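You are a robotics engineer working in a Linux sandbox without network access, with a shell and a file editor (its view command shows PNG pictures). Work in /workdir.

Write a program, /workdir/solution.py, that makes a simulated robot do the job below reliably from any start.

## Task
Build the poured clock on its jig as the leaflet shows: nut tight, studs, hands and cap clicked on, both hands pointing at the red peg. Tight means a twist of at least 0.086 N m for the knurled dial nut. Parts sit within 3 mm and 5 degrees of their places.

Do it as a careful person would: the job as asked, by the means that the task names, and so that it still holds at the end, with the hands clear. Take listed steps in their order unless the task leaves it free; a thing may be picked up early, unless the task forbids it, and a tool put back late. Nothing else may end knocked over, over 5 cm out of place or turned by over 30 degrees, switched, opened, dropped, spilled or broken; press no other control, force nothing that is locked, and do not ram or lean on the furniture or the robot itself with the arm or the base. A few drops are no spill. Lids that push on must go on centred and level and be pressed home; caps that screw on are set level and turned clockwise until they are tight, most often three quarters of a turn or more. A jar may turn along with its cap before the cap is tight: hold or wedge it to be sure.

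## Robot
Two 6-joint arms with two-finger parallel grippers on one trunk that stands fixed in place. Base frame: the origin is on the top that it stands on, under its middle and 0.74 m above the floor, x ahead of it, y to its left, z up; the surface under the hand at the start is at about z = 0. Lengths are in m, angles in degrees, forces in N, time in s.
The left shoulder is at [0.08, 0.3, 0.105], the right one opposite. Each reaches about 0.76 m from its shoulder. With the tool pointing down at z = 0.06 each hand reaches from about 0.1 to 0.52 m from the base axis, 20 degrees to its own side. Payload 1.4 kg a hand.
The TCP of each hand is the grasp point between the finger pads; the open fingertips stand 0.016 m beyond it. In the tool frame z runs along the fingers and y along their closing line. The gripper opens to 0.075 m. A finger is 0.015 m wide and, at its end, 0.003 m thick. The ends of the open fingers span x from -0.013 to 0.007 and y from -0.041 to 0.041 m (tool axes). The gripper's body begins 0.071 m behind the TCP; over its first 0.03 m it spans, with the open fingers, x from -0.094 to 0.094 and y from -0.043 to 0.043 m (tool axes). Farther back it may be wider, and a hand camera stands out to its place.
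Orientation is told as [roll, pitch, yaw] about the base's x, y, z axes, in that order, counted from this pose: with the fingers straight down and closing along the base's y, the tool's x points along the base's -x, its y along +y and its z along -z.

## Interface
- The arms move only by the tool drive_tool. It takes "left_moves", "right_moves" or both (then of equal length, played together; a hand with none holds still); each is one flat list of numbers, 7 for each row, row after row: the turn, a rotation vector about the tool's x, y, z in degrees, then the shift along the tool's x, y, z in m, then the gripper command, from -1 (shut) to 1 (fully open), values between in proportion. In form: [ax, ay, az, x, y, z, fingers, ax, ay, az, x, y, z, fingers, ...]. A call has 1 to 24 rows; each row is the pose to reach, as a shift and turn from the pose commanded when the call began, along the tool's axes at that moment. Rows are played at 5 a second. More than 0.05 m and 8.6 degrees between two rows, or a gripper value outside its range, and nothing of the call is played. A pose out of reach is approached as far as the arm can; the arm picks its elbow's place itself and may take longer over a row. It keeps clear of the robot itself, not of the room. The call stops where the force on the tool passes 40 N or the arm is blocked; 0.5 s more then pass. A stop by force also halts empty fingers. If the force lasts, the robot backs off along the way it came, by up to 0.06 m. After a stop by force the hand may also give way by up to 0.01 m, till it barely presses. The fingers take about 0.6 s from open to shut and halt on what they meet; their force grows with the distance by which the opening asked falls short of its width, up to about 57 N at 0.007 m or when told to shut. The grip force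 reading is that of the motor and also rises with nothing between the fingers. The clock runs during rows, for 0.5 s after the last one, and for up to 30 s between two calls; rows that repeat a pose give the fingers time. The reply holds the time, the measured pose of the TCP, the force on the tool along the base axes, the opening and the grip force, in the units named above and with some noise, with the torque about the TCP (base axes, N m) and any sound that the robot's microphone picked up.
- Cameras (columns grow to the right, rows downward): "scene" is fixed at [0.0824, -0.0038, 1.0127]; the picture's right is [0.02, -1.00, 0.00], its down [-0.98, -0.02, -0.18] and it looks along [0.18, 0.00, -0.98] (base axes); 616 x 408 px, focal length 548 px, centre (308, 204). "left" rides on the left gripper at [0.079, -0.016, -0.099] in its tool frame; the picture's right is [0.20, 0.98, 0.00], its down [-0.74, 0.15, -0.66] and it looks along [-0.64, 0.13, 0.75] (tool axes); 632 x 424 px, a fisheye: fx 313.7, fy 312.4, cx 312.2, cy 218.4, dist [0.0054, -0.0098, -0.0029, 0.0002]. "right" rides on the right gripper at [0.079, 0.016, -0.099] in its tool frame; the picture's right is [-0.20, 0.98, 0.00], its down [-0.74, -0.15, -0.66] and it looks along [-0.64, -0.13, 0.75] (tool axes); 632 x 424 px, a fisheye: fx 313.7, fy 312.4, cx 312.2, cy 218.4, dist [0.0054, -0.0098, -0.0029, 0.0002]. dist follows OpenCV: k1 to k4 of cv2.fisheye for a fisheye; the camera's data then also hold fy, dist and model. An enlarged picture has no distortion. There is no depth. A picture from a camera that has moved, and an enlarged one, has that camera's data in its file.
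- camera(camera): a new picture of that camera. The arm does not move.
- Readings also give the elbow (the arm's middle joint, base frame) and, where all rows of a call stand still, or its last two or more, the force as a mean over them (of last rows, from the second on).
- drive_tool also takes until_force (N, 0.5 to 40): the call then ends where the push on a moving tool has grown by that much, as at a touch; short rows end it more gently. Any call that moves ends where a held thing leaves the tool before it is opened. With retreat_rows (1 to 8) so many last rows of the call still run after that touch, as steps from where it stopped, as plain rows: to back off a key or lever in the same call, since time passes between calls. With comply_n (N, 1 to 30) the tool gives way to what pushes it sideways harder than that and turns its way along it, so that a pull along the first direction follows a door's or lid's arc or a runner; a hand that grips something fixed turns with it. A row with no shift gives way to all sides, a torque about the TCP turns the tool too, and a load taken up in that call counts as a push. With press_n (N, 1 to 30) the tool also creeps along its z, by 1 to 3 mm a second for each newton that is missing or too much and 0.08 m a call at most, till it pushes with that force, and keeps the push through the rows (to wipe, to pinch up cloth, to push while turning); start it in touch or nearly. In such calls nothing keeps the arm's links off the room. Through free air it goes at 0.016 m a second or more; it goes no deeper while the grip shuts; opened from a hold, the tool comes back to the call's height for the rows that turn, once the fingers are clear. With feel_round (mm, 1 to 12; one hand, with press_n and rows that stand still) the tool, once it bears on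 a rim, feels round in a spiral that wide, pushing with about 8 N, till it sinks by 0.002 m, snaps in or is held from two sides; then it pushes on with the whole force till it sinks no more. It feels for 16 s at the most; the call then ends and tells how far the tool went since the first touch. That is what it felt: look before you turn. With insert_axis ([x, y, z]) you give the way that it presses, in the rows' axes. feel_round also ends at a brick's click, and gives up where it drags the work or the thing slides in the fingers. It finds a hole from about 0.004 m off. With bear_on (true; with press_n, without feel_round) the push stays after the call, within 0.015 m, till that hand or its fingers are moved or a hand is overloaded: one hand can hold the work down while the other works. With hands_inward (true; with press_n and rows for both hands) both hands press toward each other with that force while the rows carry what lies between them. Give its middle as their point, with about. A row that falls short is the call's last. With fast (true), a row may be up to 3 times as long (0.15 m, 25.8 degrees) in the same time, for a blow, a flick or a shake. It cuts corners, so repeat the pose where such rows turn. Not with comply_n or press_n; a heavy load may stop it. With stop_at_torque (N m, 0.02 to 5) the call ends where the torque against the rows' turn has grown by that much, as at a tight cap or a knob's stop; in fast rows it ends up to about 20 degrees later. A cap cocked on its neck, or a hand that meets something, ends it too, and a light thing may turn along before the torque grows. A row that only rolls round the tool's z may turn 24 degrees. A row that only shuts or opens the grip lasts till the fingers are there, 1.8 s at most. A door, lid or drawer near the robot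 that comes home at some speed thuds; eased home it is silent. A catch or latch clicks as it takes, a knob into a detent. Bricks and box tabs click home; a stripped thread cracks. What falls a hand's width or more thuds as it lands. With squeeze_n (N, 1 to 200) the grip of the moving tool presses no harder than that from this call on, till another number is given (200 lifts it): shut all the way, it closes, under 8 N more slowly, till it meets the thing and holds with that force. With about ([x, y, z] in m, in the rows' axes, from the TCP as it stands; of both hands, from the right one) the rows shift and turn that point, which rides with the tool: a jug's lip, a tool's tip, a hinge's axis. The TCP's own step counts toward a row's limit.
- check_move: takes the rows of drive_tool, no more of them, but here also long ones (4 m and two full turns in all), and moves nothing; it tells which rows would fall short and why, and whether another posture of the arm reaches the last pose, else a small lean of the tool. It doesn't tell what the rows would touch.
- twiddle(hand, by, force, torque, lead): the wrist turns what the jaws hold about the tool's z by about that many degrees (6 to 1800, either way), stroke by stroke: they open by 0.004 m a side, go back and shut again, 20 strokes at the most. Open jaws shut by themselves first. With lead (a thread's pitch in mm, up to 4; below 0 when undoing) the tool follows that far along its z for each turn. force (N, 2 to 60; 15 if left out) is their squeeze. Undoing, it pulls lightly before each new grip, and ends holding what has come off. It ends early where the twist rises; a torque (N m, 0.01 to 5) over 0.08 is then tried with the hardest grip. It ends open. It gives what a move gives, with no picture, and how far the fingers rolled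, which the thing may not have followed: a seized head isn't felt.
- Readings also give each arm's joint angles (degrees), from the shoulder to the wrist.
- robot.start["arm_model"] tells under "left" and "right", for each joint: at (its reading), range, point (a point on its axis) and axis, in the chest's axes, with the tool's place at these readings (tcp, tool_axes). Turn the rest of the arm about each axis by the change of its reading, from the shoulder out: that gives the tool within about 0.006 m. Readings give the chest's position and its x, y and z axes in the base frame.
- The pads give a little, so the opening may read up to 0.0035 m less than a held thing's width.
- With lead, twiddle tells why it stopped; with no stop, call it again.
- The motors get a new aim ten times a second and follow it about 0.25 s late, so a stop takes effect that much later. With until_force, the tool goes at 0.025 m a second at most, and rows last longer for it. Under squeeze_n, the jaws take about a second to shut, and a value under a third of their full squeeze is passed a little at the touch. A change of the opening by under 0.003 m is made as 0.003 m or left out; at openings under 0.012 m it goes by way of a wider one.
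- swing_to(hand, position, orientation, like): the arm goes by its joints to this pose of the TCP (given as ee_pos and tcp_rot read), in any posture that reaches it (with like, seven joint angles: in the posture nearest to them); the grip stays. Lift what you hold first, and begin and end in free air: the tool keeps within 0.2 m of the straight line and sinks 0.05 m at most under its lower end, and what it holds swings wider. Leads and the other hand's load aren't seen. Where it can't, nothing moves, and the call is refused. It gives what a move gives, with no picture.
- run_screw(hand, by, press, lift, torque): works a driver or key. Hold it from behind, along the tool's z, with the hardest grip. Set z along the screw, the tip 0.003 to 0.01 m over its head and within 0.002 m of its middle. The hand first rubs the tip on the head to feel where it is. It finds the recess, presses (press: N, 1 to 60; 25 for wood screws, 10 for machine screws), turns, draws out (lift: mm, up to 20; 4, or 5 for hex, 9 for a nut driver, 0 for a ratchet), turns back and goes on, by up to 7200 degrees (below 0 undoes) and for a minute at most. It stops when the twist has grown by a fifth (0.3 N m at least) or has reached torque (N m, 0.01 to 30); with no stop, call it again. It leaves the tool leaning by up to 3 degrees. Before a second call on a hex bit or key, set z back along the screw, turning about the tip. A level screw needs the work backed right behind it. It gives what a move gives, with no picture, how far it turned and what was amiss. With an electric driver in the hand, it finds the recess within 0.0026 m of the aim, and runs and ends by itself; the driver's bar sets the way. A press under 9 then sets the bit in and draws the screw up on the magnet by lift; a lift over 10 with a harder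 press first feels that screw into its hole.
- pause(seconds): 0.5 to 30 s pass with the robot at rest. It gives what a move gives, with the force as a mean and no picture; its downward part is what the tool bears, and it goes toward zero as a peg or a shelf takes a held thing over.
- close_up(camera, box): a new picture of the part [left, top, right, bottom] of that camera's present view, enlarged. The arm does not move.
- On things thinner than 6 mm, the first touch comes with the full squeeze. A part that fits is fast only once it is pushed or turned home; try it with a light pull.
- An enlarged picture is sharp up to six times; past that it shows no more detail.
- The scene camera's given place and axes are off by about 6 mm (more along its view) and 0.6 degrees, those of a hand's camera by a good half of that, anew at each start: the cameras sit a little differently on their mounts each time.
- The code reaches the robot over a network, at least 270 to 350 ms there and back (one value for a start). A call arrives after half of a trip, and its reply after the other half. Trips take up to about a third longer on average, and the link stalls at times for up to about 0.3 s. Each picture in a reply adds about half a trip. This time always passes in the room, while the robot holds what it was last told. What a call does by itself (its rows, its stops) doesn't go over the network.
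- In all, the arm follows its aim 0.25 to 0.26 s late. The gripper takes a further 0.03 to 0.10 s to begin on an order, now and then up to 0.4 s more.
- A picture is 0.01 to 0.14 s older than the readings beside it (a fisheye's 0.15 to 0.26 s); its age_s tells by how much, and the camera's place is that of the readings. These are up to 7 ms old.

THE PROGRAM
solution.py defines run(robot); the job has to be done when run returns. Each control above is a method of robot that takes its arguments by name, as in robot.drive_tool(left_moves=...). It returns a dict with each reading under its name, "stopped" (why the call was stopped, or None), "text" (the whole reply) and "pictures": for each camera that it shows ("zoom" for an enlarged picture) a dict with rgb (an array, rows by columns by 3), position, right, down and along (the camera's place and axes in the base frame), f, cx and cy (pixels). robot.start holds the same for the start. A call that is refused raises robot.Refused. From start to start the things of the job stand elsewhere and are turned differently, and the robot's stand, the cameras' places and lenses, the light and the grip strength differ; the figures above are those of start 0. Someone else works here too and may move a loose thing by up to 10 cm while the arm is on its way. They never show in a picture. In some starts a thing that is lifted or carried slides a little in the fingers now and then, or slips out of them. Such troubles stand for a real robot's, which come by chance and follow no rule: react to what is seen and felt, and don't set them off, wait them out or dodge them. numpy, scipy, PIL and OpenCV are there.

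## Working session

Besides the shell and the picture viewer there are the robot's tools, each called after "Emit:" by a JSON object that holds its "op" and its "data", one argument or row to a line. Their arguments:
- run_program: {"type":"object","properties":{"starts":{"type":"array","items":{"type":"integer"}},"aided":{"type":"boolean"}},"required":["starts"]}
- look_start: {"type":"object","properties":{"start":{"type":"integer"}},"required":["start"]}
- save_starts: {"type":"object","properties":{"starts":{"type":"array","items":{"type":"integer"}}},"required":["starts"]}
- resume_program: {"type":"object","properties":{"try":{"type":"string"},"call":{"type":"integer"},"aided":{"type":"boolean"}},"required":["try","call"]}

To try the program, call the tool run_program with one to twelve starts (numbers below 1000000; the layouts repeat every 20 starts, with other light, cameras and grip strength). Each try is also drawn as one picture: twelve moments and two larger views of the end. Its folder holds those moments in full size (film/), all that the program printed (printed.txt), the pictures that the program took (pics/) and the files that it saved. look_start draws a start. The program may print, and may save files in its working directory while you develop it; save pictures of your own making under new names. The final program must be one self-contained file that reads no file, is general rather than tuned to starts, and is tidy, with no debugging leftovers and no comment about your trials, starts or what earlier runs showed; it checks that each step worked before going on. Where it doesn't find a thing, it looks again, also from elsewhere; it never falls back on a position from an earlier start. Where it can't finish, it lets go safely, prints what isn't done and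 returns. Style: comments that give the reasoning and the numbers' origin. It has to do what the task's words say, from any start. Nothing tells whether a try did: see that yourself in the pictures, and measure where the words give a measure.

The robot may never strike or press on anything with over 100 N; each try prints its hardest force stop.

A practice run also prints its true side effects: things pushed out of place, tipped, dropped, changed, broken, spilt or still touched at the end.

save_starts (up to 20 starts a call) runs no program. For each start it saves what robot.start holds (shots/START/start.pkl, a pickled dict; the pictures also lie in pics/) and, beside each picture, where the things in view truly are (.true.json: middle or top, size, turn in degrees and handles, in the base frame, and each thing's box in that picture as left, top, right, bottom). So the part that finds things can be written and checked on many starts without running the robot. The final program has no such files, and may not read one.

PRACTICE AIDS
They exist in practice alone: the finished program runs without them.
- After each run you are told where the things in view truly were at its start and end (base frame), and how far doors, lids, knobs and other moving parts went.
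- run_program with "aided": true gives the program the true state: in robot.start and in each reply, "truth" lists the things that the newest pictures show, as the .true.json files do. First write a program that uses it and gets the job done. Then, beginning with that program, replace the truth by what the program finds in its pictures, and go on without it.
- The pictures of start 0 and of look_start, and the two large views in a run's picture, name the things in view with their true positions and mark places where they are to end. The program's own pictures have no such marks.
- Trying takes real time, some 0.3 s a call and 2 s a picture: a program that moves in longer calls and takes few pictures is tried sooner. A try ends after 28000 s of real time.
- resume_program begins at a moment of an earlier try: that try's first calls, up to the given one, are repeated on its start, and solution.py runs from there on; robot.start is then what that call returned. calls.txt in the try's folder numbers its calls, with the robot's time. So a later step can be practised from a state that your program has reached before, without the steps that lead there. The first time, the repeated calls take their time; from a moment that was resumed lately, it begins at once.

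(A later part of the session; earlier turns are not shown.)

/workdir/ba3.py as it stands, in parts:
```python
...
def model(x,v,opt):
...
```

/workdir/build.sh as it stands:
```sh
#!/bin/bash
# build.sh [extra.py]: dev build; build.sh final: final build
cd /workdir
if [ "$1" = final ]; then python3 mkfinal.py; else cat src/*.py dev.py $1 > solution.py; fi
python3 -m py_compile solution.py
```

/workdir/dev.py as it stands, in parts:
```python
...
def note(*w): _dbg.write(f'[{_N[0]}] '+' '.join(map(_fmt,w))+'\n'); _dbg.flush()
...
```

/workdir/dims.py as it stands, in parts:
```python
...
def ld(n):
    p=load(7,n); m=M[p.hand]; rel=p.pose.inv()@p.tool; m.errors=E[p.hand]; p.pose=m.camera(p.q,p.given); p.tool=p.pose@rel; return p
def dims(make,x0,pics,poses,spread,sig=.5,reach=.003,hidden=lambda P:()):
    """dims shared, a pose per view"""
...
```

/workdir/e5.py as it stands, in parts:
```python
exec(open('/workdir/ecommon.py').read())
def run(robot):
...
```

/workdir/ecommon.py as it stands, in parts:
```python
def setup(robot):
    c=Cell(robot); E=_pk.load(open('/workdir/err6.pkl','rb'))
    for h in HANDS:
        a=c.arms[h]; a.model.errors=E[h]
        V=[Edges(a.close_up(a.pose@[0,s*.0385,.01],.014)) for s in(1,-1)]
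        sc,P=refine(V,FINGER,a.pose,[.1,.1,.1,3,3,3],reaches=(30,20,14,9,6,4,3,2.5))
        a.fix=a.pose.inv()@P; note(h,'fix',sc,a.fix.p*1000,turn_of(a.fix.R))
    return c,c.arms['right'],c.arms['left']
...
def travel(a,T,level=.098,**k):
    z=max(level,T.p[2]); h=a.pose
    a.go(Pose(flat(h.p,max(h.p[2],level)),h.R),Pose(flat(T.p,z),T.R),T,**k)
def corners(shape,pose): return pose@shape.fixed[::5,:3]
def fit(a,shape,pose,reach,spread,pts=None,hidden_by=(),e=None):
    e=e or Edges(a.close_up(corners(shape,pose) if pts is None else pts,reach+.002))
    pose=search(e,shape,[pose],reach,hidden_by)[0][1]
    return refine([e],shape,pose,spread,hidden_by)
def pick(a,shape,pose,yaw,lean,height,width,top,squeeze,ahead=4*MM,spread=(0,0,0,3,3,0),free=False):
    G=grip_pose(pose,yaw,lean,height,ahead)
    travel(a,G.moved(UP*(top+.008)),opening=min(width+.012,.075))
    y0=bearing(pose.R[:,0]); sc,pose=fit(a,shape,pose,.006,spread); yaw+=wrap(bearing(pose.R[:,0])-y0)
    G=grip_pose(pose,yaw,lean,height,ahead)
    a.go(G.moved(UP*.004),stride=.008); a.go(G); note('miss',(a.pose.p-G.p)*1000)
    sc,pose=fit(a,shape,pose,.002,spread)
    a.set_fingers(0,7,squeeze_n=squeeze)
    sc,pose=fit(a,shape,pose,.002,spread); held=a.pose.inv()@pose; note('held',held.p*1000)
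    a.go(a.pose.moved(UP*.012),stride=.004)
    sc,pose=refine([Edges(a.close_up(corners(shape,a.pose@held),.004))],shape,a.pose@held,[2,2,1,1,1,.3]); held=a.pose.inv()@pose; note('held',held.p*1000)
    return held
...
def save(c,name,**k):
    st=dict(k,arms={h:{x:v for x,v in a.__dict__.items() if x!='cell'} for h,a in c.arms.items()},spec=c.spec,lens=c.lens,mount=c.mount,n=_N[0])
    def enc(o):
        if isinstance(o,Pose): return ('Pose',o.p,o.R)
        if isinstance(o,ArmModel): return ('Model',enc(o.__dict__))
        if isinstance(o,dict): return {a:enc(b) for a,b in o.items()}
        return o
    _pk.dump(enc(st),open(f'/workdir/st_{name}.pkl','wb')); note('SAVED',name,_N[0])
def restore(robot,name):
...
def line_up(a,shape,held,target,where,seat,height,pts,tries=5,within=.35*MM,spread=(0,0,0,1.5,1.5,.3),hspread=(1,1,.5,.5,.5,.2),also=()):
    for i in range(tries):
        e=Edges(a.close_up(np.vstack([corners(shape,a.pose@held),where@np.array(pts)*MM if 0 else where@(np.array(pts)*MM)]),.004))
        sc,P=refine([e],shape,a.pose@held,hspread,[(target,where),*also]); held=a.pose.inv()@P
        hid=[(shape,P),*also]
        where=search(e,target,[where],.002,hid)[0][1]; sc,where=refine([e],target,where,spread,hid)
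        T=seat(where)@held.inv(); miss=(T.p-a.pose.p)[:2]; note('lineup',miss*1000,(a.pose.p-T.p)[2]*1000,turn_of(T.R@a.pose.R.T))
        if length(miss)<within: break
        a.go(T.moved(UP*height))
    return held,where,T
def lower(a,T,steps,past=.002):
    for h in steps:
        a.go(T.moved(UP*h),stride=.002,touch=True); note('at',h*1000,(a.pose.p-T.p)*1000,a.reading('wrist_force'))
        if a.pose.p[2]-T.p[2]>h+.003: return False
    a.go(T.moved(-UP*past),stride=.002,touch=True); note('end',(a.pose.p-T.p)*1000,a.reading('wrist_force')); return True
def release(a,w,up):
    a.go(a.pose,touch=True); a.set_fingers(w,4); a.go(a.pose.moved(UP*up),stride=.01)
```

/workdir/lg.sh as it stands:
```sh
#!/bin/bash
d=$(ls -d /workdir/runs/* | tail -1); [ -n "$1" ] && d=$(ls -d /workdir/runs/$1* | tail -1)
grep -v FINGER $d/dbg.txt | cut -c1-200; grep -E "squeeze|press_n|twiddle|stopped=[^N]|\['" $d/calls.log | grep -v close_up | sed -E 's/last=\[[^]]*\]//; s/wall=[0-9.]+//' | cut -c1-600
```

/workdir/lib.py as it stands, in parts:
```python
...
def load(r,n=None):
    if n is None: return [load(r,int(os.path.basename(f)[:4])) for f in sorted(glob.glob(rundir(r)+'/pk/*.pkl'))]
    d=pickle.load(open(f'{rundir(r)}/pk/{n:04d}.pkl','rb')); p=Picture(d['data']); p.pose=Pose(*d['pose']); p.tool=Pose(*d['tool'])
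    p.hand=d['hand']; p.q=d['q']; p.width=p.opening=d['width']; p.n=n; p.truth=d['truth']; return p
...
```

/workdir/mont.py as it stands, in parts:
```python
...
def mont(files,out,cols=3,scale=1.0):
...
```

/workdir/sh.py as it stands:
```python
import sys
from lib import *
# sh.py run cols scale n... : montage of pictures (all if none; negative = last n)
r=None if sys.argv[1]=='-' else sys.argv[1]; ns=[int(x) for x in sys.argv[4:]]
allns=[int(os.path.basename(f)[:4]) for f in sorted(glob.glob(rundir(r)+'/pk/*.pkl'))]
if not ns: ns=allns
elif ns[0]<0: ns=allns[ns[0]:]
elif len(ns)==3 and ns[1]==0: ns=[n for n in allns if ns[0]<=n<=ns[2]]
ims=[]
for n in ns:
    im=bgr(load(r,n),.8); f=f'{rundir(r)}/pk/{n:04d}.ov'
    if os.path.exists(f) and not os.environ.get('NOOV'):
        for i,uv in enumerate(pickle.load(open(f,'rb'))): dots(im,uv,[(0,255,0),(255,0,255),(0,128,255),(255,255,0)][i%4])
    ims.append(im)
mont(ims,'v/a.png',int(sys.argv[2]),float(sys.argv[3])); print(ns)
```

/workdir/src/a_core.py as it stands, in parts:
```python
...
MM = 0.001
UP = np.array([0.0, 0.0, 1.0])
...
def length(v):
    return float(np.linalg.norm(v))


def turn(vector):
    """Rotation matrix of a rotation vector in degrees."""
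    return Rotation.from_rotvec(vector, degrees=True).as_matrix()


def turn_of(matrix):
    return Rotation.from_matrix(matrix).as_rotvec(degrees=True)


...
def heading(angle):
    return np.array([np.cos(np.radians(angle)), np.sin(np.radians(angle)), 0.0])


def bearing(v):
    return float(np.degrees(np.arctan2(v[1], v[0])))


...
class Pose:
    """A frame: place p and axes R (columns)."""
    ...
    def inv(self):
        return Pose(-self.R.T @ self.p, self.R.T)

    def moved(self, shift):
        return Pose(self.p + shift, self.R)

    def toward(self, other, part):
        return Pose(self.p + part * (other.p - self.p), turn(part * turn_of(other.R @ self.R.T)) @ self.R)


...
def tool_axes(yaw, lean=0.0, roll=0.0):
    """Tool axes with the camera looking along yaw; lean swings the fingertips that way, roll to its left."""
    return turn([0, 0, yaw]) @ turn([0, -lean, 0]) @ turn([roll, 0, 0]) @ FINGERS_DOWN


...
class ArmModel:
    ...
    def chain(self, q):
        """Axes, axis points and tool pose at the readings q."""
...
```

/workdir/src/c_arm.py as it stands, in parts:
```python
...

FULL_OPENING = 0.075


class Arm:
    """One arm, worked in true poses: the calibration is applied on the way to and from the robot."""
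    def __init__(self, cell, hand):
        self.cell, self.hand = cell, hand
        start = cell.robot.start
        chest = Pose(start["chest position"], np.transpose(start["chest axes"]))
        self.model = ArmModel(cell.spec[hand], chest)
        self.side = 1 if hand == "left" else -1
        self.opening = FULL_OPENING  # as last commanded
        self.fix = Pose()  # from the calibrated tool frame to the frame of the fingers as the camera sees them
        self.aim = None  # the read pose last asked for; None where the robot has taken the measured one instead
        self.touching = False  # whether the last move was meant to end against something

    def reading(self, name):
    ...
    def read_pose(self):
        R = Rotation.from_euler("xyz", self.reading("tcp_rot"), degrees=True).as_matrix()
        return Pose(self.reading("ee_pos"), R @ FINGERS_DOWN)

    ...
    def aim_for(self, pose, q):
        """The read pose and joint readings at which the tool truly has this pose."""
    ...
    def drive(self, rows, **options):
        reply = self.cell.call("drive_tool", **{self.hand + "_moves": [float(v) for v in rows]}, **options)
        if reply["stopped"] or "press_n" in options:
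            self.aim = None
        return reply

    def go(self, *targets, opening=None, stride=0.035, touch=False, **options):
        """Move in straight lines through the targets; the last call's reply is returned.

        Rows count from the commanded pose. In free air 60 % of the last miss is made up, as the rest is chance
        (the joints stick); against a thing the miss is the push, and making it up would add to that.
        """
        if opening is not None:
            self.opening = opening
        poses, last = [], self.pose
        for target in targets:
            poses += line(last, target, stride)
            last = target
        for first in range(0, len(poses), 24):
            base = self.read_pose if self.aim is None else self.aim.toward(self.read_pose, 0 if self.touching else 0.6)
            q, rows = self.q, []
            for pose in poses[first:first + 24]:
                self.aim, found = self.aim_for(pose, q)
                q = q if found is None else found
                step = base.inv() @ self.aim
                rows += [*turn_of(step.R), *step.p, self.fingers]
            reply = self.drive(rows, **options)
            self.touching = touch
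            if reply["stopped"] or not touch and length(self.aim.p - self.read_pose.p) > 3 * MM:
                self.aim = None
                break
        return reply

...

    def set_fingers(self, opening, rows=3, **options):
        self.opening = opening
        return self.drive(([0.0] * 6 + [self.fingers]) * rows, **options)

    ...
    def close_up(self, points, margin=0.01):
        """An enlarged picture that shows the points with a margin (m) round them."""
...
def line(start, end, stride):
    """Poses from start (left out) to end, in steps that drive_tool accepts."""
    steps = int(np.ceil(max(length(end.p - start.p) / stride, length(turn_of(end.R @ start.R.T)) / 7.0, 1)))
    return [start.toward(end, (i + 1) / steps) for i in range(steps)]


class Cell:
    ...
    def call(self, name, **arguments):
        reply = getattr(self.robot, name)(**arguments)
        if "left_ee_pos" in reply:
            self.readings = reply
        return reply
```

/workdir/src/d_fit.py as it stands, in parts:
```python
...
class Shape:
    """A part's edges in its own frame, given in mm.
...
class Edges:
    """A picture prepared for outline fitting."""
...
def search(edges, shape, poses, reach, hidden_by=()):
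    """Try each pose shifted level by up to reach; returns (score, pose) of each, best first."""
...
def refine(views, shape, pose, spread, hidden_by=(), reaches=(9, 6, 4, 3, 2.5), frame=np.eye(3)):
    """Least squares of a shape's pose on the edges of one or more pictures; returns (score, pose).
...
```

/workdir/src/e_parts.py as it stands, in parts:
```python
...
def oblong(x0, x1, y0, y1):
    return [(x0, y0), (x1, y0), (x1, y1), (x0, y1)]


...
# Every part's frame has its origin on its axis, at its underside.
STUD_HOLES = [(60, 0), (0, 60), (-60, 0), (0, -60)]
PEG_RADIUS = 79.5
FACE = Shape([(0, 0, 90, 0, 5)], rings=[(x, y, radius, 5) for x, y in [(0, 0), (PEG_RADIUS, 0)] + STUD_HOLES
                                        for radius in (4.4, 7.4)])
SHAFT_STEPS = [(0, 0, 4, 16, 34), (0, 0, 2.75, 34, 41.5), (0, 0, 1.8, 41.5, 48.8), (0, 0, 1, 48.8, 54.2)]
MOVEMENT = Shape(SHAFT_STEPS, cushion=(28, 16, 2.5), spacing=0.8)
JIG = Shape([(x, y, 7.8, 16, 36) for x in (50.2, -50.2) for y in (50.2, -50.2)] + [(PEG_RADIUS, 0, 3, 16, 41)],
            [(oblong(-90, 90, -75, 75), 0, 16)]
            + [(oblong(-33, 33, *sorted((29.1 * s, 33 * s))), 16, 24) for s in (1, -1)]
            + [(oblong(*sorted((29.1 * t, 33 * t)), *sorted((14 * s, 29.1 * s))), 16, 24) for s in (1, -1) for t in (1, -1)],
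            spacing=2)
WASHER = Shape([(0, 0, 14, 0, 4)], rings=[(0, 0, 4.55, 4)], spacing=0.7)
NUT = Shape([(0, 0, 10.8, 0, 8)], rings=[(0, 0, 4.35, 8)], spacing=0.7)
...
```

```bash
cd /workdir
python3 - <<'EOF'
s=open('src/c_arm.py').read()
a=s.index('    def go(self'); b=s.index('    def set_fingers')
s=s[:a]+'''    def go(self, *targets, opening=None, stride=0.035, touch=False, shake=0.0, **options):
        """Move in straight lines through the targets; the last call's reply is returned.

        touch: the move is meant to end against something.
        shake: degrees by which all joints swing to and fro, dying away over the last 14 rows. This works off
        their friction and play, and cuts the scatter at the fingertips from 1 mm to 0.3 mm.
        """
        if opening is not None:
            self.opening = opening
        poses, last = [], self.pose
        for target in targets:
            poses += line(last, target, stride)
            last = target
        swings = np.zeros(len(poses))
        if shake:
            poses += [last] * (15 - min(len(poses), 9) if touch else 14)
            swings = np.r_[np.zeros(len(poses) - 15), shake * np.linspace(1, 0, 15) * (-1) ** np.arange(15)]
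        for first in range(0, len(poses), 24):
            base = self.read_pose if self.aim is None else self.aim.toward(self.read_pose, self.make_up)
            q, rows = self.q, []
            for pose, swing in list(zip(poses, swings))[first:first + 24]:
                self.aim, found = self.aim_for(pose, q)
                q = q if found is None else found
                step = base.inv() @ self.aim
                if swing:
                    step = step @ self.model.chain(q)[2].inv() @ self.model.chain(q + swing * SWING)[2]
                rows += [*turn_of(step.R), *step.p, self.fingers]
            reply = self.drive(rows, **options)
            # Rows count from the commanded pose. A miss after a shake is a real offset and is made up in the next
            # move; otherwise it is mostly friction, and against a thing it is the push.
            self.make_up = 0.0 if touch else 0.7 if shake else 0.3
            if reply["stopped"] or not touch and length(self.aim.p - self.read_pose.p) > 5 * MM:
                self.aim = None
                break
        return reply

    def settle(self, target, shake=0.45, **options):
        """Come to a pose closely."""
        for _ in range(3):
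            self.go(target, shake=shake, **options)
            if length(target.p - self.pose.p) < 0.9 * MM:
                break

'''+s[b:]
s=s.replace('''        self.touching = False  # whether the last move was meant to end against something
''','''        self.make_up = 0.0  # the part of the last move's miss that the next one makes up
''')
s=s.replace("FULL_OPENING = 0.075\n","FULL_OPENING = 0.075\nSWING = np.array([1, 1, -1, 1, 1, 1.3])  # how the joints share a shake\n")
open('src/c_arm.py','w').write(s)
s=open('src/e_parts.py').read()
s=s.replace("(x, y, 7.8, 16, 36) for x in (50.2, -50.2) for y in (50.2, -50.2)] + [(PEG_RADIUS, 0, 3, 16, 41)]","(x, y, 7.8, 18, 38) for x in (50, -50) for y in (50, -50)] + [(PEG_RADIUS, 0, 3, 18, 42)]")
s=s.replace("75), 0, 16)","75), 0, 18)").replace("16, 24)","18, 26)").replace("29.1","29")
open('src/e_parts.py','w').write(s)
EOF
cat > t6.py <<'EOF'
from dims import *
def jig(a,b,o,i,g,zn,px,pr,pz,gx,gz,gr,h=18,zb=0):
        bl=[(oblong(-a,a,-b,b),zb,h)]
        for s in(1,-1):
            bl.append((oblong(-o,o,*sorted((s*i,s*o))),h,zn))
            for t in(1,-1): bl.append((oblong(*sorted((t*i,t*o)),*sorted((s*g,s*i))),h,zn))
        return Shape([(s*px,t*px,pr,h,pz) for s in(1,-1) for t in(1,-1)]+[(gx,0,gr,h,gz)],bl,spacing=1.5)
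ims=dims(jig,dict(a=90,b=75,o=32.8,i=29,g=14,zn=26,px=50,pr=8,pz=38,gx=79,gz=42,gr=3,zb=0),[ld(26),ld(29),ld(32),load(13,105)],Pose([.313,-.0025,0]),[.2,.2,1,2,2,1.5])
def face(R,rs,rp,hole,ring,t): return Shape([(0,0,R,5-t,5)],rings=[(x,y,r,5) for x,y in [(0,0),(rp,0),(rs,0),(-rs,0),(0,rs),(0,-rs)] for r in (hole,ring)])
ims=ims[-1:]+dims(face,dict(R=90,rs=60,rp=79.5,hole=4.4,ring=7.4,t=5),[ld(35),ld(41),load(8,6)],Pose([.3085,.2282,.031],turn([0,0,-8.8])),[.2,.2,1,2,2,.4])
mont(ims,'v/a.png',2,1)
EOF
python3 t6.py
```

```text
{'a': 89.84, 'b': 74.44, 'o': 32.82, 'i': 29.03, 'g': 14.12, 'zn': 25.81, 'px': 50.11, 'pr': 7.83, 'pz': 38.06, 'gx': 79.27, 'gz': 42.05, 'gr': 2.94, 'zb': 0.0}
    26 [312.63  -2.9   -0.39] [-0.01  0.14  0.1 ]
    29 [312.15  -2.16  -0.44] [-0.05 -0.07  0.23]
    32 [311.51  -2.31  -0.05] [-0.01  0.    0.24]
    105 [312.87  -2.3   -0.16] [-0.09 -0.06  0.11]
{'R': 89.84, 'rs': 60.3, 'rp': 79.47, 'hole': 4.24, 'ring': 7.4, 't': 5.19}
    35 [308.5  227.62  30.96] [-0.03  0.02 -8.66]
    41 [308.68 228.19  30.9 ] [-0.01  0.05 -8.75]
    6 [308.7  228.61  31.22] [ 0.11 -0.03 -8.57]
```

```bash
cd /workdir && python3 - <<'EOF'
s=open('src/e_parts.py').read()
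s=s.replace("oblong(-90, 90, -75, 75)","oblong(-89.8, 89.8, -74.6, 74.6)").replace("PEG_RADIUS = 79.5","PEG_RADIUS = 79.3").replace("[(60, 0), (0, 60), (-60, 0), (0, -60)]","[(60.2, 0), (0, 60.2), (-60.2, 0), (0, -60.2)]").replace("(4.4, 7.4)","(4.3, 7.4)").replace("(0, 0, 90, 0, 5)","(0, 0, 89.9, 0, 5)")
s=s.replace("JIG = Shape","SHAFT = Shape(SHAFT_STEPS, spacing=0.4)\nJIG = Shape")
open('src/e_parts.py','w').write(s)
s=open('ecommon.py').read()
s=s.replace("a.go(G.moved(UP*.004),stride=.008); a.go(G); note","a.go(G.moved(UP*.003),stride=.008); a.go(G,shake=.3); note")
s=s.replace("        a.go(T.moved(UP*height))\n","        a.go(T.moved(UP*height),shake=.4)\n")
s=s.replace("def corners(shape,pose): return pose@shape.fixed[::5,:3]","def corners(shape,pose): return pose@(np.vstack([shape.fixed,shape.spine]) if shape.rounding else shape.fixed)[::5,:3]")
s=s.replace("def lower(a,T,steps,past=.002):","def lower(a,T,steps,past=.002,shake=0):").replace("a.go(T.moved(UP*h),stride=.002,touch=True);","a.go(T.moved(UP*h),stride=.001 if shake else .002,touch=True,shake=shake); shake=0;")
open('ecommon.py','w').write(s)
EOF
cat > e6.py <<'EOF'
exec(open('/workdir/ecommon.py').read())
def face_grip(face,k,s,w,lean=35,d=.0028):
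    a=bearing(face.R[:,0])+90*k; Rt=tool_axes(a+90*s,lean); t=np.tan(np.radians(lean))
    mid=face.p+heading(a)*(.062+w/2)+UP*(.005-d)-heading(a+90*s)*d*(1/t-t)/2
    return Pose(mid-Rt@[.006,0,.016],Rt)
def run(robot):
    c,R,L=setup(robot)
    jig=Pose([.3128,-.0023,0])
    held=pick(R,MOVEMENT,Pose([.370,-.418,0],turn([0,0,-15])),75,15,.004,.056,.02,30,spread=(0,0,3,3,3,.7))
    seat=lambda j:j@Pose([0,0,.018])
    travel(R,(seat(jig)@held.inv()).moved(UP*.012),shake=.4)
    held,jig,T=line_up(R,MOVEMENT,held,JIG,jig,seat,.012,[(50,50,20),(-50,-50,20),(50,-50,20),(-50,50,20)],spread=(0,0,1,2,2,.5),within=.0005)
    lower(R,T,[.005],shake=.3)
    release(R,.066,.04)
    e=Edges(R.close_up(jig.p+UP*.03,.05)); sc,jig=refine([e],JIG,jig,(0,0,1,2,2,.5),[(MOVEMENT,seat(jig))])
    sc,mov=fit(R,MOVEMENT,seat(jig),.002,(0,0,1,2,2,.0),hidden_by=[(JIG,jig)],e=e); off=jig.inv()@mov
    held=pick(R,WASHER,Pose([.307,-.253,.016]),20,15,.0,.028,.004,10)
    seat=lambda m:Pose(m@[0,0,.016],turn([0,0,30]))
    travel(R,(seat(mov)@held.inv()).moved(UP*.043),shake=.4)
    held,mov,T=line_up(R,WASHER,held,MOVEMENT,mov,seat,.043,[(0,0,14),(0,0,55)],tries=2,within=.0015)
    R.go(T.moved(UP*.021),stride=.004,shake=.3)
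    held,mov,T=line_up(R,WASHER,held,MOVEMENT,mov,seat,.021,[(0,0,14),(0,0,55)])
    lower(R,T,[.015,.005],.001,shake=.3)
    release(R,.038,.045)
    travel(R,Pose([.22,-.42,.11],tool_axes(-30,15)))
    # face
    face=Pose([.3085,.2282,.031],turn([0,0,-8.8])); k,s=3,1
    G=face_grip(face,k,s,.031); L.go(G.moved(UP*.06),opening=.031)
    sc,face=fit(L,FACE,face,.004,[.2,.2,2,3,3,1],pts=face@np.array([[0,-.09,0],[0,0,0],[.06,0,0],[-.06,0,0]]))
    L.settle(face_grip(face,k,s,.031).moved(UP*.006))
    e=Edges(L.close_up(face@np.array([[0,-.09,0],[0,-.06,0],[0,0,0],[-.06,0,0]]),.012)); sc,face=refine([e],FACE,face,[.1,.1,.3,2,2,.5])
    G=face_grip(face,k,s,.031); L.go(G.moved(-UP*.001),stride=.001,touch=True,shake=.3); note('miss',(L.pose.p-G.p)*1000)
    L.set_fingers(0,8,squeeze_n=35)
    held=L.pose.inv()@face; L.go(L.pose.moved(UP*.015),stride=.003)
    e=Edges(L.close_up(corners(FACE,L.pose@held),.004)); P=search(e,FACE,[L.pose@held],.004)[0][1]; sc,P=refine([e],FACE,P,[1,1,1,2,2,1]); held=L.pose.inv()@P
    seat=lambda j:Pose((j@off)@[0,0,.02],j.R)
    T=seat(jig)@held.inv(); travel(L,T.moved(UP*.040),level=T.p[2]+.042,stride=.02,shake=.4)
    pts=[(-50,50,20),(-50,-50,20),(-90,75,18),(-90,-75,18)]
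    held,jig,T=line_up(L,FACE,held,JIG,jig,seat,.04,pts,tries=2,within=.0015,spread=(0,0,1,2,2,.5),also=[(MOVEMENT,jig@off)])
    L.go(T.moved(UP*.017),stride=.003,shake=.3)
    held,jig,T=line_up(L,FACE,held,JIG,jig,seat,.017,pts,tries=3,within=.0005,spread=(0,0,1,2,2,.5),also=[(MOVEMENT,jig@off)])
    e=Edges(L.close_up(jig.p+UP*.062,.012)); refine([e],FACE,L.pose@held,[0,0,0,1,1,.2],[(SHAFT,jig@off)]); refine([e],SHAFT,jig@off,[0,0,0,1,1,.2],[(FACE,L.pose@held)])
    lower(L,T,[.011,.005],.002,shake=.3); L.close_up(corners(FACE,L.pose@held),.004)
    release(L,.031,.05); L.close_up(corners(FACE,seat(jig)),.004)
    travel(L,Pose([.22,.42,.11],tool_axes(30,15)))
    save(c,'face',mov=jig@off,jig=jig)
EOF
./build.sh e6.py
```

```text
(no output)
```

Emit:
{"op": "run_program", "data": {
  "starts": [6]
}}

```text
start 6: the program ran to its end; ended at 145 s after 70 calls; force stops 0; side effects: none; picture: runs/014_start6/film.png
truly, at the start (base frame, m): clock jig middle [0.312, -0.003, 0.023], turned -90.0 degrees; clock movement middle [0.369, -0.418, 0.027], turned -15.0 degrees; rubber washer middle [0.307, -0.253, 0.018], turned -90.0 degrees; poured clock face middle [0.308, 0.227, 0.034], turned -99.0 degrees; knurled dial nut middle [0.252, -0.338, 0.013], turned -90.0 degrees; hour stud middle [0.247, -0.158, 0.02], turned -90.0 degrees; hour stud middle [0.247, -0.2, 0.02], turned -90.0 degrees; hour stud middle [0.247, -0.242, 0.02], turned -90.0 degrees; hour stud middle [0.247, -0.284, 0.02], turned -90.0 degrees; short hour hand middle [0.391, -0.253, 0.02], turned -90.0 degrees; long minute hand middle [0.377, -0.308, 0.02], turned -90.0 degrees; centre cap middle [0.291, -0.302, 0.014], turned 52.0 degrees; clock parts board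 middle [0.327, -0.253, 0.011], turned -90.0 degrees; clock face board middle [0.308, 0.227, 0.016], turned -99.0 degrees; purple t-shirt middle [0.568, 0.397, 0.035], its own corners (two of the hem, then the upper outer ends) [[0.649, 0.392, 0.002], [0.573, 0.374, 0.001], [0.552, 0.495, 0.001], [0.629, 0.324, 0.003]], the middle of its top edge [0.476, 0.45, 0.002], 17% lying open; pair of blue shorts middle [0.583, -0.434, 0.034], its own corners (two of the hem, then the upper outer ends) [[0.629, -0.444, 0.001], [0.62, -0.315, 0.001], [0.516, -0.316, 0.006], [0.49, -0.464, 0.002]], the middle of its top edge [0.563, -0.358, 0.001], 18% lying open
truly, at the end (base frame, m): clock jig middle [0.312, -0.003, 0.023], turned -90.0 degrees; clock movement middle [0.312, -0.004, 0.045], turned 0.0 degrees; poured clock face middle [0.312, -0.004, 0.041], turned -90.0 degrees; knurled dial nut middle [0.252, -0.338, 0.013], turned -90.0 degrees; hour stud middle [0.247, -0.2, 0.02], turned -90.0 degrees; hour stud middle [0.247, -0.242, 0.02], turned -90.0 degrees; hour stud middle [0.247, -0.284, 0.02], turned -90.0 degrees; short hour hand middle [0.391, -0.253, 0.02], turned -90.0 degrees; long minute hand middle [0.377, -0.308, 0.02], turned -90.0 degrees; centre cap middle [0.291, -0.302, 0.014], turned 52.0 degrees; clock parts board middle [0.327, -0.253, 0.011], turned -90.0 degrees; clock face board middle [0.308, 0.227, 0.016], turned -99.0 degrees; purple t-shirt middle [0.568, 0.397, 0.035], its own corners (two of the hem, then the upper outer ends) [[0.649, 0.392, 0.002], [0.573, 0.374, 0.001], [0.552, 0.495, 0.001], [0.629, 0.324, 0.003]], the middle of its top edge [0.476, 0.45, 0.002], 17% lying open; pair of blue shorts middle [0.583, -0.434, 0.034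], its own corners (two of the hem, then the upper outer ends) [[0.629, -0.444, 0.001], [0.62, -0.315, 0.001], [0.516, -0.316, 0.006], [0.49, -0.464, 0.002]], the middle of its top edge [0.563, -0.358, 0.001], 18% lying open
```

```bash
cd /workdir && ./lg.sh; python3 sh.py - 4 0.7 -8
```

```text
[2] right fix 0.90 [-0.8   1.09  0.21] [ 0.08 -0.01 -0.05]
[4] left fix 0.93 [ 0.52  0.57 -1.33] [-0.07 -0.    0.06]
[6]   fit MOVEMENT [6] 0.82 [ 370.68 -416.83   -0.27] [  0.     0.   -15.35] d [ 0.11  0.14 -0.27]
[8] miss [ 0.95  0.46 -1.1 ]
[9]   fit MOVEMENT [9] 0.76 [ 370.52 -416.75   -0.32] [  0.     0.   -15.28] d [ 0.08 -0.05 -0.05]
[11]   fit MOVEMENT [11] 0.73 [ 372.78 -416.99   -0.26] [  0.     0.   -14.95] d [0.38 0.36 0.06]
[11] held [ 3.3  -1.25 19.72]
[13]   fit MOVEMENT [13] 0.72 [ 373.35 -416.88   10.04] [  0.35   0.09 -14.85] d [ 0.56 -0.   -0.27]
[13] held [ 3.23 -1.79 20.02]
[16]   fit MOVEMENT [16] 0.67 [312.86  -2.46  30.28] [ 0.43  0.15 -0.14] d [ 0.19  0.16 -0.12]
[16]   fit JIG [16] 0.78 [312.28  -2.17  -0.04] [0.   0.   0.25] d [-0.01  0.   -0.04]
[16] lineup [-0.62  0.44] 12.31 [-0.43 -0.15  0.39]
[18]   fit MOVEMENT [18] 0.66 [312.53  -2.17  29.65] [-0.18 -0.09  0.03] d [ 0.    0.14 -0.18]
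[18]   fit JIG [18] 0.78 [312.04  -2.05  -0.3 ] [0.   0.   0.31] d [ 0.42  0.64 -0.26]
[18] lineup [-0.45  0.05] 11.95 [0.18 0.09 0.28]
[19] at 5.00 [0.19 0.43 4.15] [-2.  -2.3 -1.4]
[20] end [-0.25  0.04 -0.45] [-1.  -1.6  2.2]
[24]   fit JIG [24] 0.84 [312.17  -1.77  -0.16] [0.   0.   0.19] d [0.13 0.27 0.14]
[24]   fit MOVEMENT [24] 0.80 [311.78  -1.92  17.84] [0.   0.   0.11] d [-0.04 -0.24  0.  ]
[26]   fit WASHER [26] 0.98 [ 308.39 -252.85   16.  ] [0. 0. 0.] d [ 0.11 -0.01  0.  ]
[28] miss [-0.45 -0.1  -0.41]
[29]   fit WASHER [29] 0.97 [ 308.37 -252.5    16.  ] [0. 0. 0.] d [ 0.02 -0.07  0.  ]
[31]   fit WASHER [31] 0.55 [ 308.75 -251.86   16.  ] [0. 0. 0.] d [-0.24  0.43  0.  ]
[31] held [ 1.12  0.43 16.46]
[33]   fit WASHER [33] 0.54 [ 309.59 -252.63   27.77] [-1.24 -0.77  0.  ] d [ 0.02 -0.78  0.02]
[33] held [ 1.35 -0.31 16.38]
[36]   fit WASHER [36] 0.72 [313.26  -2.7   77.43] [-0.92 -1.09 29.83] d [ 0.83 -0.14  0.13]
[36]   fit MOVEMENT [36] 0.80 [312.5   -3.43  17.86] [0.   0.   0.11] d [-0.31 -0.04  0.02]
[36] lineup [-0.4  -0.91] 43.54 [0.6  1.27 0.17]
[38]   fit WASHER [38] 0.80 [312.66  -3.58  54.42] [-1.29 -1.22 29.88] d [ 0.29 -0.23  0.08]
[38]   fit MOVEMENT [38] 0.60 [312.66  -2.46  17.86] [0.   0.   0.11] d [ 0.27  0.07 -0.01]
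[38] lineup [0.42 0.85] 20.54 [0.92 1.49 0.12]
[40]   fit WASHER [40] 0.83 [312.5   -2.34  54.37] [-0.27 -0.15 30.11] d [ 0.13 -0.2   0.07]
[40]   fit MOVEMENT [40] 0.57 [312.42  -2.29  17.86] [0.   0.   0.11] d [ 0.1   0.02 -0.  ]
[40] lineup [-0.02 -0.01] 20.52 [ 0.22  0.21 -0.11]
[41] at 15.00 [-0.43  0.11 15.5 ] [-3.4 -3.1 -0.6]
[42] at 5.00 [-0.67 -0.09  6.58] [0.7 0.  2.5]
[43] end [-0.14 -0.71  2.3 ] [4.  4.1 8.4]
[49]   fit FACE [49] 0.87 [308.65 228.72  31.26] [ 0.12 -0.02 -8.55] d [-0.59 -0.42  0.26]
[51]   fit FACE [51] 0.78 [308.56 228.28  31.21] [ 0.16 -0.03 -8.62] d [-0.09 -0.44 -0.05]
[52] miss [ 0.83 -0.42 -0.31]
[55]   fit FACE [55] 0.58 [309.12 227.82  44.7 ] [ 0.19  0.18 -8.48] d [ 0.8   0.13 -0.3 ]
[58]   fit FACE [58] 0.57 [311.57  -1.93  76.33] [-0.13  0.17  0.27] d [-0.05  0.44  0.04]
[58]   fit JIG [58] 0.47 [313.17  -2.52  -0.13] [0.  0.  0.2] d [ 1.   -0.75  0.03]
[58] lineup [ 1.05 -0.78] 38.65 [ 0.13 -0.17 -0.07]
[60]   fit FACE [60] 0.54 [312.7   -2.27  55.87] [-0.3   0.12  0.36] d [-0.17 -0.25 -0.08]
[60]   fit JIG [60] 0.56 [313.01  -2.28  -0.21] [0.   0.   0.27] d [-0.16  0.24 -0.08]
[60] lineup [-0.26 -0.25] 18.49 [ 0.3  -0.12 -0.1 ]
[61]   fit FACE [61] 0.89 [312.92  -2.38  56.2 ] [-0.3   0.12  0.36] d [ 0.22 -0.11  0.34]
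[61]   fit SHAFT [61] -0.08 [312.51  -2.63  17.77] [0.   0.   0.19] d [-0.1  -0.2  -0.02]
[62] at 11.00 [-0.16 -0.41 11.99] [-0.5 -0.2 -0.3]
[63] at 5.00 [-0.39  0.16  5.82] [ 0.1 -1.1  0.6]
[64] end [-0.34  0.01  0.22] [ 0.7 -2.4  0.2]
[70] SAVED face 70
10 drive_tool {'squeeze_n': 30} r rows=7  -> p=[ 371.01 -418.53   19.64] z=[  4.05  14.35 -55.33] F=[ 0.  -0.5  0.3] T=[ 0.01 -0.03 -0.02] w=55.2 gf=31.7 t=16.3  stopped=None 
30 drive_tool {'squeeze_n': 10} r rows=7  -> p=[ 305.93 -253.32   32.2 ] z=[ 13.87   5.   -55.37] F=[ 0.5 -0.8 -0.4] T=[-0.03 -0.01 -0.02] w=25.4 gf=12.9 t=57.3  stopped=None 
53 drive_tool {'squeeze_n': 35} l rows=8  -> p=[292.65 152.13  49.64] z=[ 32.65  -4.73 -46.85] F=[0.1 0.9 0. ] T=[ 0.    0.03 -0.01] w=24.5 gf=30.6 t=108.7  stopped=None 
[49, 51, 55, 58, 60, 61, 65, 69]
```

View /workdir/v/a.png

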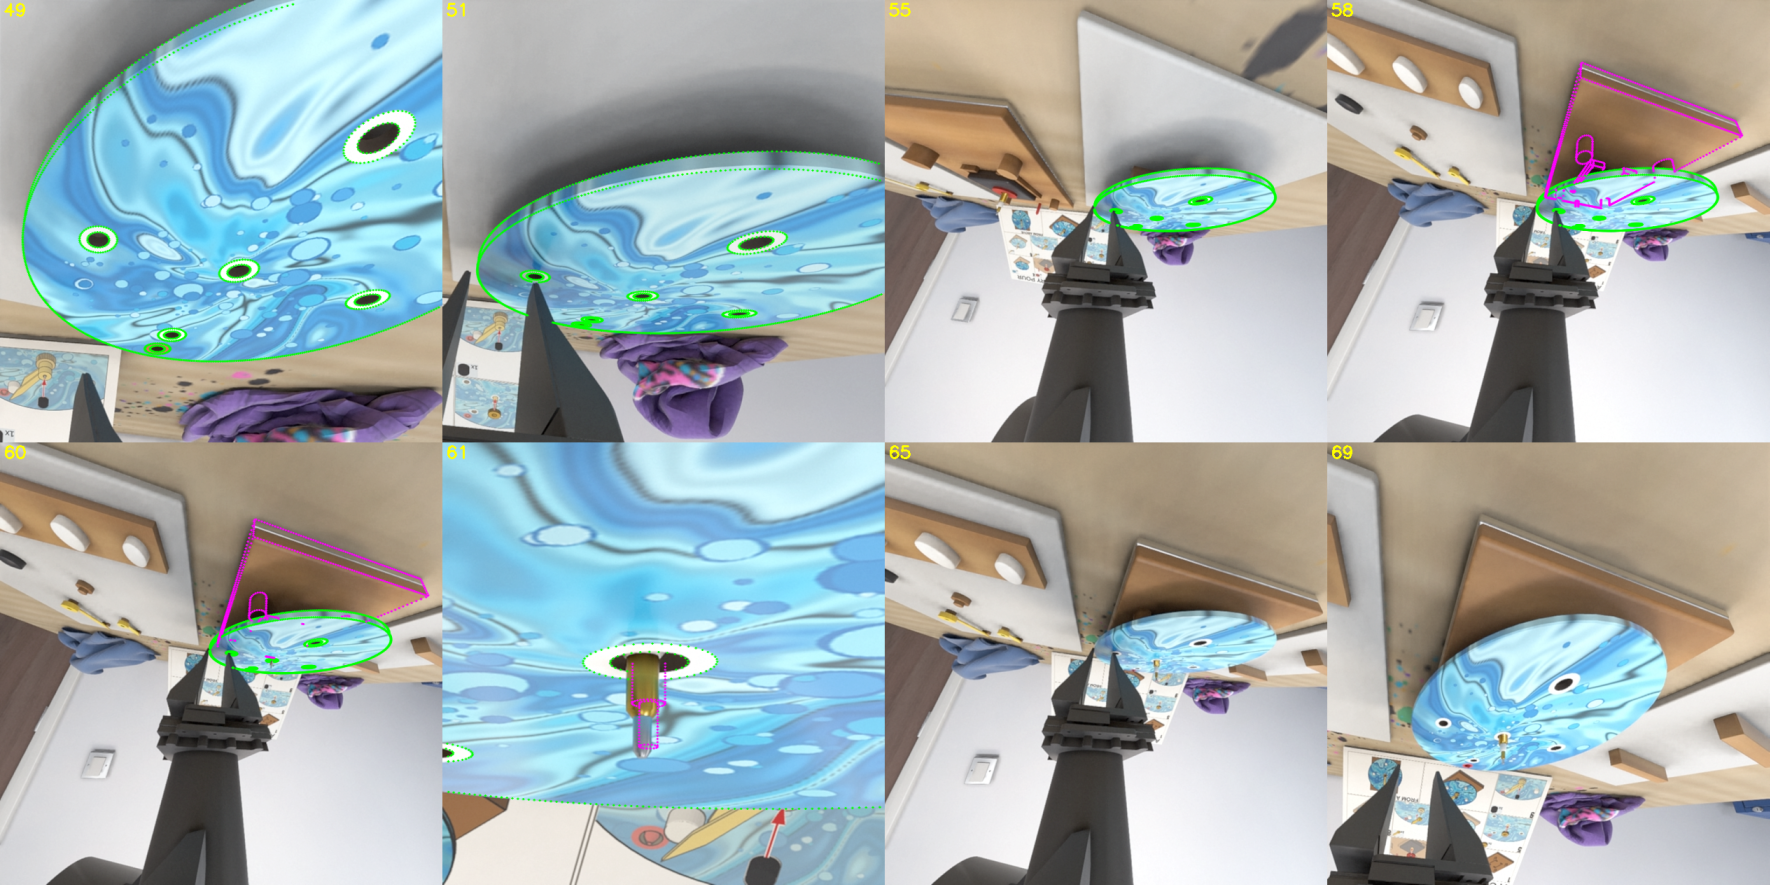

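```bash
cd /workdir && cat > e8.py <<'EOF'
exec(open('/workdir/ecommon.py').read())
def run(robot):
    c,R,L,st=restore(robot,'face'); mov,jig=st['mov'],st['jig']; face=Pose(mov@[0,0,.02],jig.R)
    held=pick(R,NUT,Pose([.2525,-.3375,.009]),30,0,.002,.022,.008,30,ahead=6*MM)
    seat=lambda m:Pose(m@[0,0,.025],turn([0,0,40]))
    travel(R,(seat(mov)@held.inv()).moved(UP*.033),level=.096,shake=.4)
    held,mov,T=line_up(R,NUT,held,SHAFT,mov,seat,.033,[(0,0,20),(0,0,55)],tries=2,within=.0015,also=[(FACE,face)])
    R.go(T.moved(UP*.012),stride=.004,shake=.3)
    held,mov,T=line_up(R,NUT,held,SHAFT,mov,seat,.012,[(0,0,20),(0,0,55)],also=[(FACE,face)])
    lower(R,T,[.006,.003],0,shake=.3); R.close_up(mov@[0,0,.04],.02)
    save(c,'nut0',mov=mov,jig=jig,held=held,T=T)
    for i in range(3):
        r=c.call('twiddle',hand='right',by=360,force=15,torque=.1,lead=1.0); note(r['text'][:600],(R.pose.p-T.p)*1000); R.close_up(mov@[0,0,.04],.02)
EOF
./build.sh e8.py
```

```text
(no output)
```

Emit:
{"op": "resume_program", "data": {
  "try": "014_start6",
  "call": 70
}}

```text
start 6: the program ran to its end; ended at 289 s after 33 calls; force stops 0; side effects: ck nut is still touched; picture: runs/015_start6/film.png
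truly, at the start (base frame, m): clock jig middle [0.312, -0.003, 0.023], turned -90.0 degrees; clock movement middle [0.369, -0.418, 0.027], turned -15.0 degrees; rubber washer middle [0.307, -0.253, 0.018], turned -90.0 degrees; poured clock face middle [0.308, 0.227, 0.034], turned -99.0 degrees; knurled dial nut middle [0.252, -0.338, 0.013], turned -90.0 degrees; hour stud middle [0.247, -0.158, 0.02], turned -90.0 degrees; hour stud middle [0.247, -0.2, 0.02], turned -90.0 degrees; hour stud middle [0.247, -0.242, 0.02], turned -90.0 degrees; hour stud middle [0.247, -0.284, 0.02], turned -90.0 degrees; short hour hand middle [0.391, -0.253, 0.02], turned -90.0 degrees; long minute hand middle [0.377, -0.308, 0.02], turned -90.0 degrees; centre cap middle [0.291, -0.302, 0.014], turned 52.0 degrees; clock parts board middle [0.327, -0.253, 0.011], turned -90.0 degrees; clock face board middle [0.308, 0.227, 0.016], turned -99.0 degrees; purple t-shirt middle [0.568, 0.397, 0.035], its own corners (two of the hem, then the upper outer ends) [[0.649, 0.392, 0.002], [0.573, 0.374, 0.001], [0.552, 0.495, 0.001], [0.629, 0.324, 0.003]], the middle of its top edge [0.476, 0.45, 0.002], 17% lying open; pair of blue shorts middle [0.583, -0.434, 0.034], its own corners (two of the hem, then the upper outer ends) [[0.629, -0.444, 0.001], [0.62, -0.315, 0.001], [0.516, -0.316, 0.006], [0.49, -0.464, 0.002]], the middle of its top edge [0.563, -0.358, 0.001], 18% lying open
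truly, at the end (base frame, m): clock jig middle [0.312, -0.003, 0.023], turned -90.0 degrees; clock movement middle [0.312, -0.002, 0.045], turned 0.0 degrees; poured clock face middle [0.313, -0.002, 0.041], turned -90.0 degrees; knurled dial nut middle [0.312, -0.002, 0.051], turned -168.0 degrees; hour stud middle [0.247, -0.158, 0.02], turned -90.0 degrees; hour stud middle [0.247, -0.2, 0.02], turned -90.0 degrees; hour stud middle [0.247, -0.242, 0.02], turned -90.0 degrees; hour stud middle [0.247, -0.284, 0.02], turned -90.0 degrees; short hour hand middle [0.391, -0.253, 0.02], turned -90.0 degrees; long minute hand middle [0.377, -0.308, 0.02], turned -90.0 degrees; centre cap middle [0.291, -0.302, 0.014], turned 52.0 degrees; clock face board middle [0.308, 0.227, 0.016], turned -99.0 degrees; clock parts board middle [0.327, -0.253, 0.011], turned -90.0 degrees; clock leaflet middle [0.566, 0.002, 0.133], turned -85.0 degrees; purple t-shirt middle [0.568, 0.397, 0.035], its own corners (two of the hem, then the upper outer ends) [[0.649, 0.392, 0.002], [0.573, 0.374, 0.001], [0.552, 0.495, 0.001], [0.629, 0.324, 0.003]], the middle of its top edge [0.476, 0.45, 0.002], 17% lying open
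```

```bash
cd /workdir && ./lg.sh; python3 sh.py - 4 0.7 -12
```

```text
[72]   fit NUT [72] 0.74 [ 253.32 -337.74    9.  ] [0. 0. 0.] d [0.16 0.04 0.  ]
[74] miss [ 0.06 -0.37 -0.67]
[75]   fit NUT [75] 0.70 [ 253.18 -337.82    9.  ] [0. 0. 0.] d [ 0.03 -0.03  0.  ]
[77]   fit NUT [77] 0.65 [ 253.88 -338.77    9.  ] [0. 0. 0.] d [-0.01  0.14  0.  ]
[77] held [-0.13 -0.96 17.32]
[79]   fit NUT [79] 0.72 [ 253.98 -338.84   20.51] [-0.5  -0.17 -0.1 ] d [0.28 0.43 0.01]
[79] held [-0.59 -0.73 17.32]
[82]   fit NUT [82] 0.66 [313.28  -2.96  74.96] [ 0.26  0.2  40.  ] d [ 0.31 -0.49 -0.04]
[82]   fit SHAFT [82] 0.64 [312.31  -3.77  17.76] [0.   0.   0.19] d [-0.04  0.08 -0.03]
[82] lineup [-1.06 -0.76] 32.20 [-0.17 -0.27 -0.  ]
[84]   fit NUT [84] 0.60 [312.47  -3.47  55.01] [ 0.01 -0.13 40.11] d [ 0.29 -0.    0.02]
[84]   fit SHAFT [84] 0.58 [311.58  -3.5   17.77] [0.   0.   0.19] d [ 0.21 -0.1   0.  ]
[84] lineup [-0.86 -0.01] 12.24 [-0.05  0.12 -0.11]
[86]   fit NUT [86] 0.63 [311.55  -3.4   54.8 ] [-0.09  0.   40.01] d [0.02 0.05 0.01]
[86]   fit SHAFT [86] 0.60 [312.04  -3.82  17.77] [0.   0.   0.19] d [-0.1   0.03  0.  ]
[86] lineup [ 0.49 -0.45] 12.03 [ 0.08  0.03 -0.01]
[88]   fit NUT [88] 0.62 [312.03  -3.77  55.71] [ 0.08 -0.24 40.11] d [-0.24 -0.21 -0.04]
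[88]   fit SHAFT [88] 0.57 [311.3   -4.49  17.75] [0.   0.   0.19] d [-0.06 -0.22 -0.02]
[88] lineup [-0.68 -0.67] 12.95 [-0.15  0.19 -0.11]
[90]   fit NUT [90] 0.58 [310.99  -4.55  53.57] [ 0.14  0.12 40.01] d [0.24 0.09 0.04]
[90]   fit SHAFT [90] 0.56 [311.81  -4.36  17.75] [0.   0.   0.19] d [-0.21 -0.07  0.  ]
[90] lineup [0.78 0.22] 10.82 [-0.09 -0.15 -0.01]
[92]   fit NUT [92] 0.61 [311.31  -4.06  54.87] [-0.23  0.03 40.1 ] d [-0.03  0.02 -0.01]
[92]   fit SHAFT [92] 0.55 [311.78  -3.78  17.76] [0.   0.   0.19] d [0.19 0.01 0.  ]
[92] lineup [0.48 0.21] 12.12 [ 0.22  0.05 -0.1 ]
[94] at 6.00 [0.14 0.48 5.39] [-2.3 -3.1 -2.9]
[95] at 3.00 [0.35 0.16 4.9 ] [4.9 5.5 6.3]
[96] end [-0.04  0.58  4.06] [4.8 5.4 9.5]
[97] SAVED nut0 97
[98] clock: 233.8
left_ee_pos: [0.2241, 0.4243, 0.1143]
left_tcp_rot: [0.4, -16.6, 30.3]
left_wrist_force: [0.0, 1.0, -0.6]
left_ft_torque: [0.04, 0.03, 0.0]
left_grip_width: 0.0305
left_finger_force: 0.0
left_joint angles: [-37.0, -20.6, 0.0, 123.2, 60.8, 88.5, -6.4]
left_elbow: [0.0019, 0.2561, 0.3519]
right_ee_pos: [0.3161, -0.0132, 0.0641]
right_tcp_rot: [-4.1, 0.6, -76.4]
right_wrist_force: [-3.1, -1.6, 0.3]
right_ft_torque: [0.01, 0.02, 0.03]
right_grip_width: 0.0212
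right_finger_force: 13.5
right_joint angles: [41.4, 23.9, 0.0, 89.7, 69.8, 87.5, 117.6]
right_elbow: [0.1551, -0.2159, 0.3461]
 [ 4.63 -3.54  5.25]
[100] clock: 257.5
left_ee_pos: [0.2241, 0.4242, 0.1143]
left_tcp_rot: [0.4, -16.6, 30.3]
left_wrist_force: [-0.4, -0.4, 0.0]
left_ft_torque: [0.02, -0.01, 0.03]
left_grip_width: 0.0305
left_finger_force: 0.0
left_joint angles: [-37.0, -20.6, 0.0, 123.2, 60.8, 88.5, -6.4]
left_elbow: [0.0019, 0.2561, 0.3519]
right_ee_pos: [0.3177, -0.0179, 0.0662]
right_tcp_rot: [-5.2, 0.9, -77.3]
right_wrist_force: [-0.3, -0.2, 1.0]
right_ft_torque: [-0.03, -0.07, 0.0]
right_grip_width: 0.021
right_finger_force: 11.8
right_joint angles: [40.4, 24.0, 0.0, 89.2, 71.0, 86.8, 117.5]
right_elbow: [0.157, -0.2169, 0.346] [ 6.32 -8.44  7.12]
[102] clock: 288.0
left_ee_pos: [0.2241, 0.4241, 0.1143]
left_tcp_rot: [0.4, -16.6, 30.2]
left_wrist_force: [-0.1, -0.5, 0.0]
left_mean force: [0.19, 0.01, -0.16]
left_ft_torque: [0.01, -0.01, 0.02]
left_grip_width: 0.0305
left_finger_force: 0.1
left_joint angles: [-37.0, -20.6, 0.0, 123.2, 60.8, 88.5, -6.5]
left_elbow: [0.0019, 0.2561, 0.3519]
right_ee_pos: [0.3176, -0.0259, 0.0635]
right_tcp_rot: [-6.1, 0.3, -78.1]
right_wrist_force: [0.2, 0.2, 0.5]
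right_mean force: [0.29, -0.26, 0.15]
right_ft_torque: [0.0, 0.02, 0.02]
right_grip_width: 0.0
right_finger_force: 0.0
right_joint angles: [39.5, 23.8 [  6.42 -16.62   4.21]
76 drive_tool {'squeeze_n': 30} r rows=7  -> p=[ 253.28 -338.     26.32] z=[  0.03  -0.01 -57.3 ] F=[-0.1  0.   0.1] T=[ 0.01 -0.01  0.  ] w=21.0 gf=25.8 t=157.6  stopped=None 
98 twiddle {'hand': 'right', 'by': 360, 'force': 15, 'torque': 0.1, 'lead': 1.0} r rows=0 last= -> p=[315.06  -7.14  65.35] z=[ -0.91   0.2  -57.29] F=[-3.1 -1.6  0.3] T=[0.01 0.02 0.03] w=21.2 gf=13.5 t=233.8  stopped=the arm has no room for the strokes ['fingers rolled: 123.0', 'strokes: 5', 'stopped: the arm has no room for the strokes']
100 twiddle {'hand': 'right', 'by': 360, 'force': 15, 'torque': 0.1, 'lead': 1.0} r rows=0 last= -> p=[316.75 -12.04  67.22] z=[ -2.03   0.25 -57.26] F=[-0.3 -0.2  1. ] T=[-0.03 -0.07  0.  ] w=21.0 gf=11.8 t=257.5  stopped=the arm has no room for the strokes ['fingers rolled: 3.0', 'strokes: 3', 'stopped: the arm has no room for the strokes']
102 twiddle {'hand': 'right', 'by': 360, 'force': 15, 'torque': 0.1, 'lead': 1.0} r rows=0 last= -> p=[316.84 -20.22  64.31] z=[ -2.77  -0.5  -57.23] F=[0.2 0.2 0.5] T=[0.   0.02 0.02] w=0.0 gf=0.0 t=288.0  stopped=the grip shut on nothing ['fingers rolled: 2.0', 'strokes: 2', 'stopped: the grip shut on nothing']
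[77, 79, 82, 84, 86, 88, 90, 92, 97, 99, 101, 103]
```

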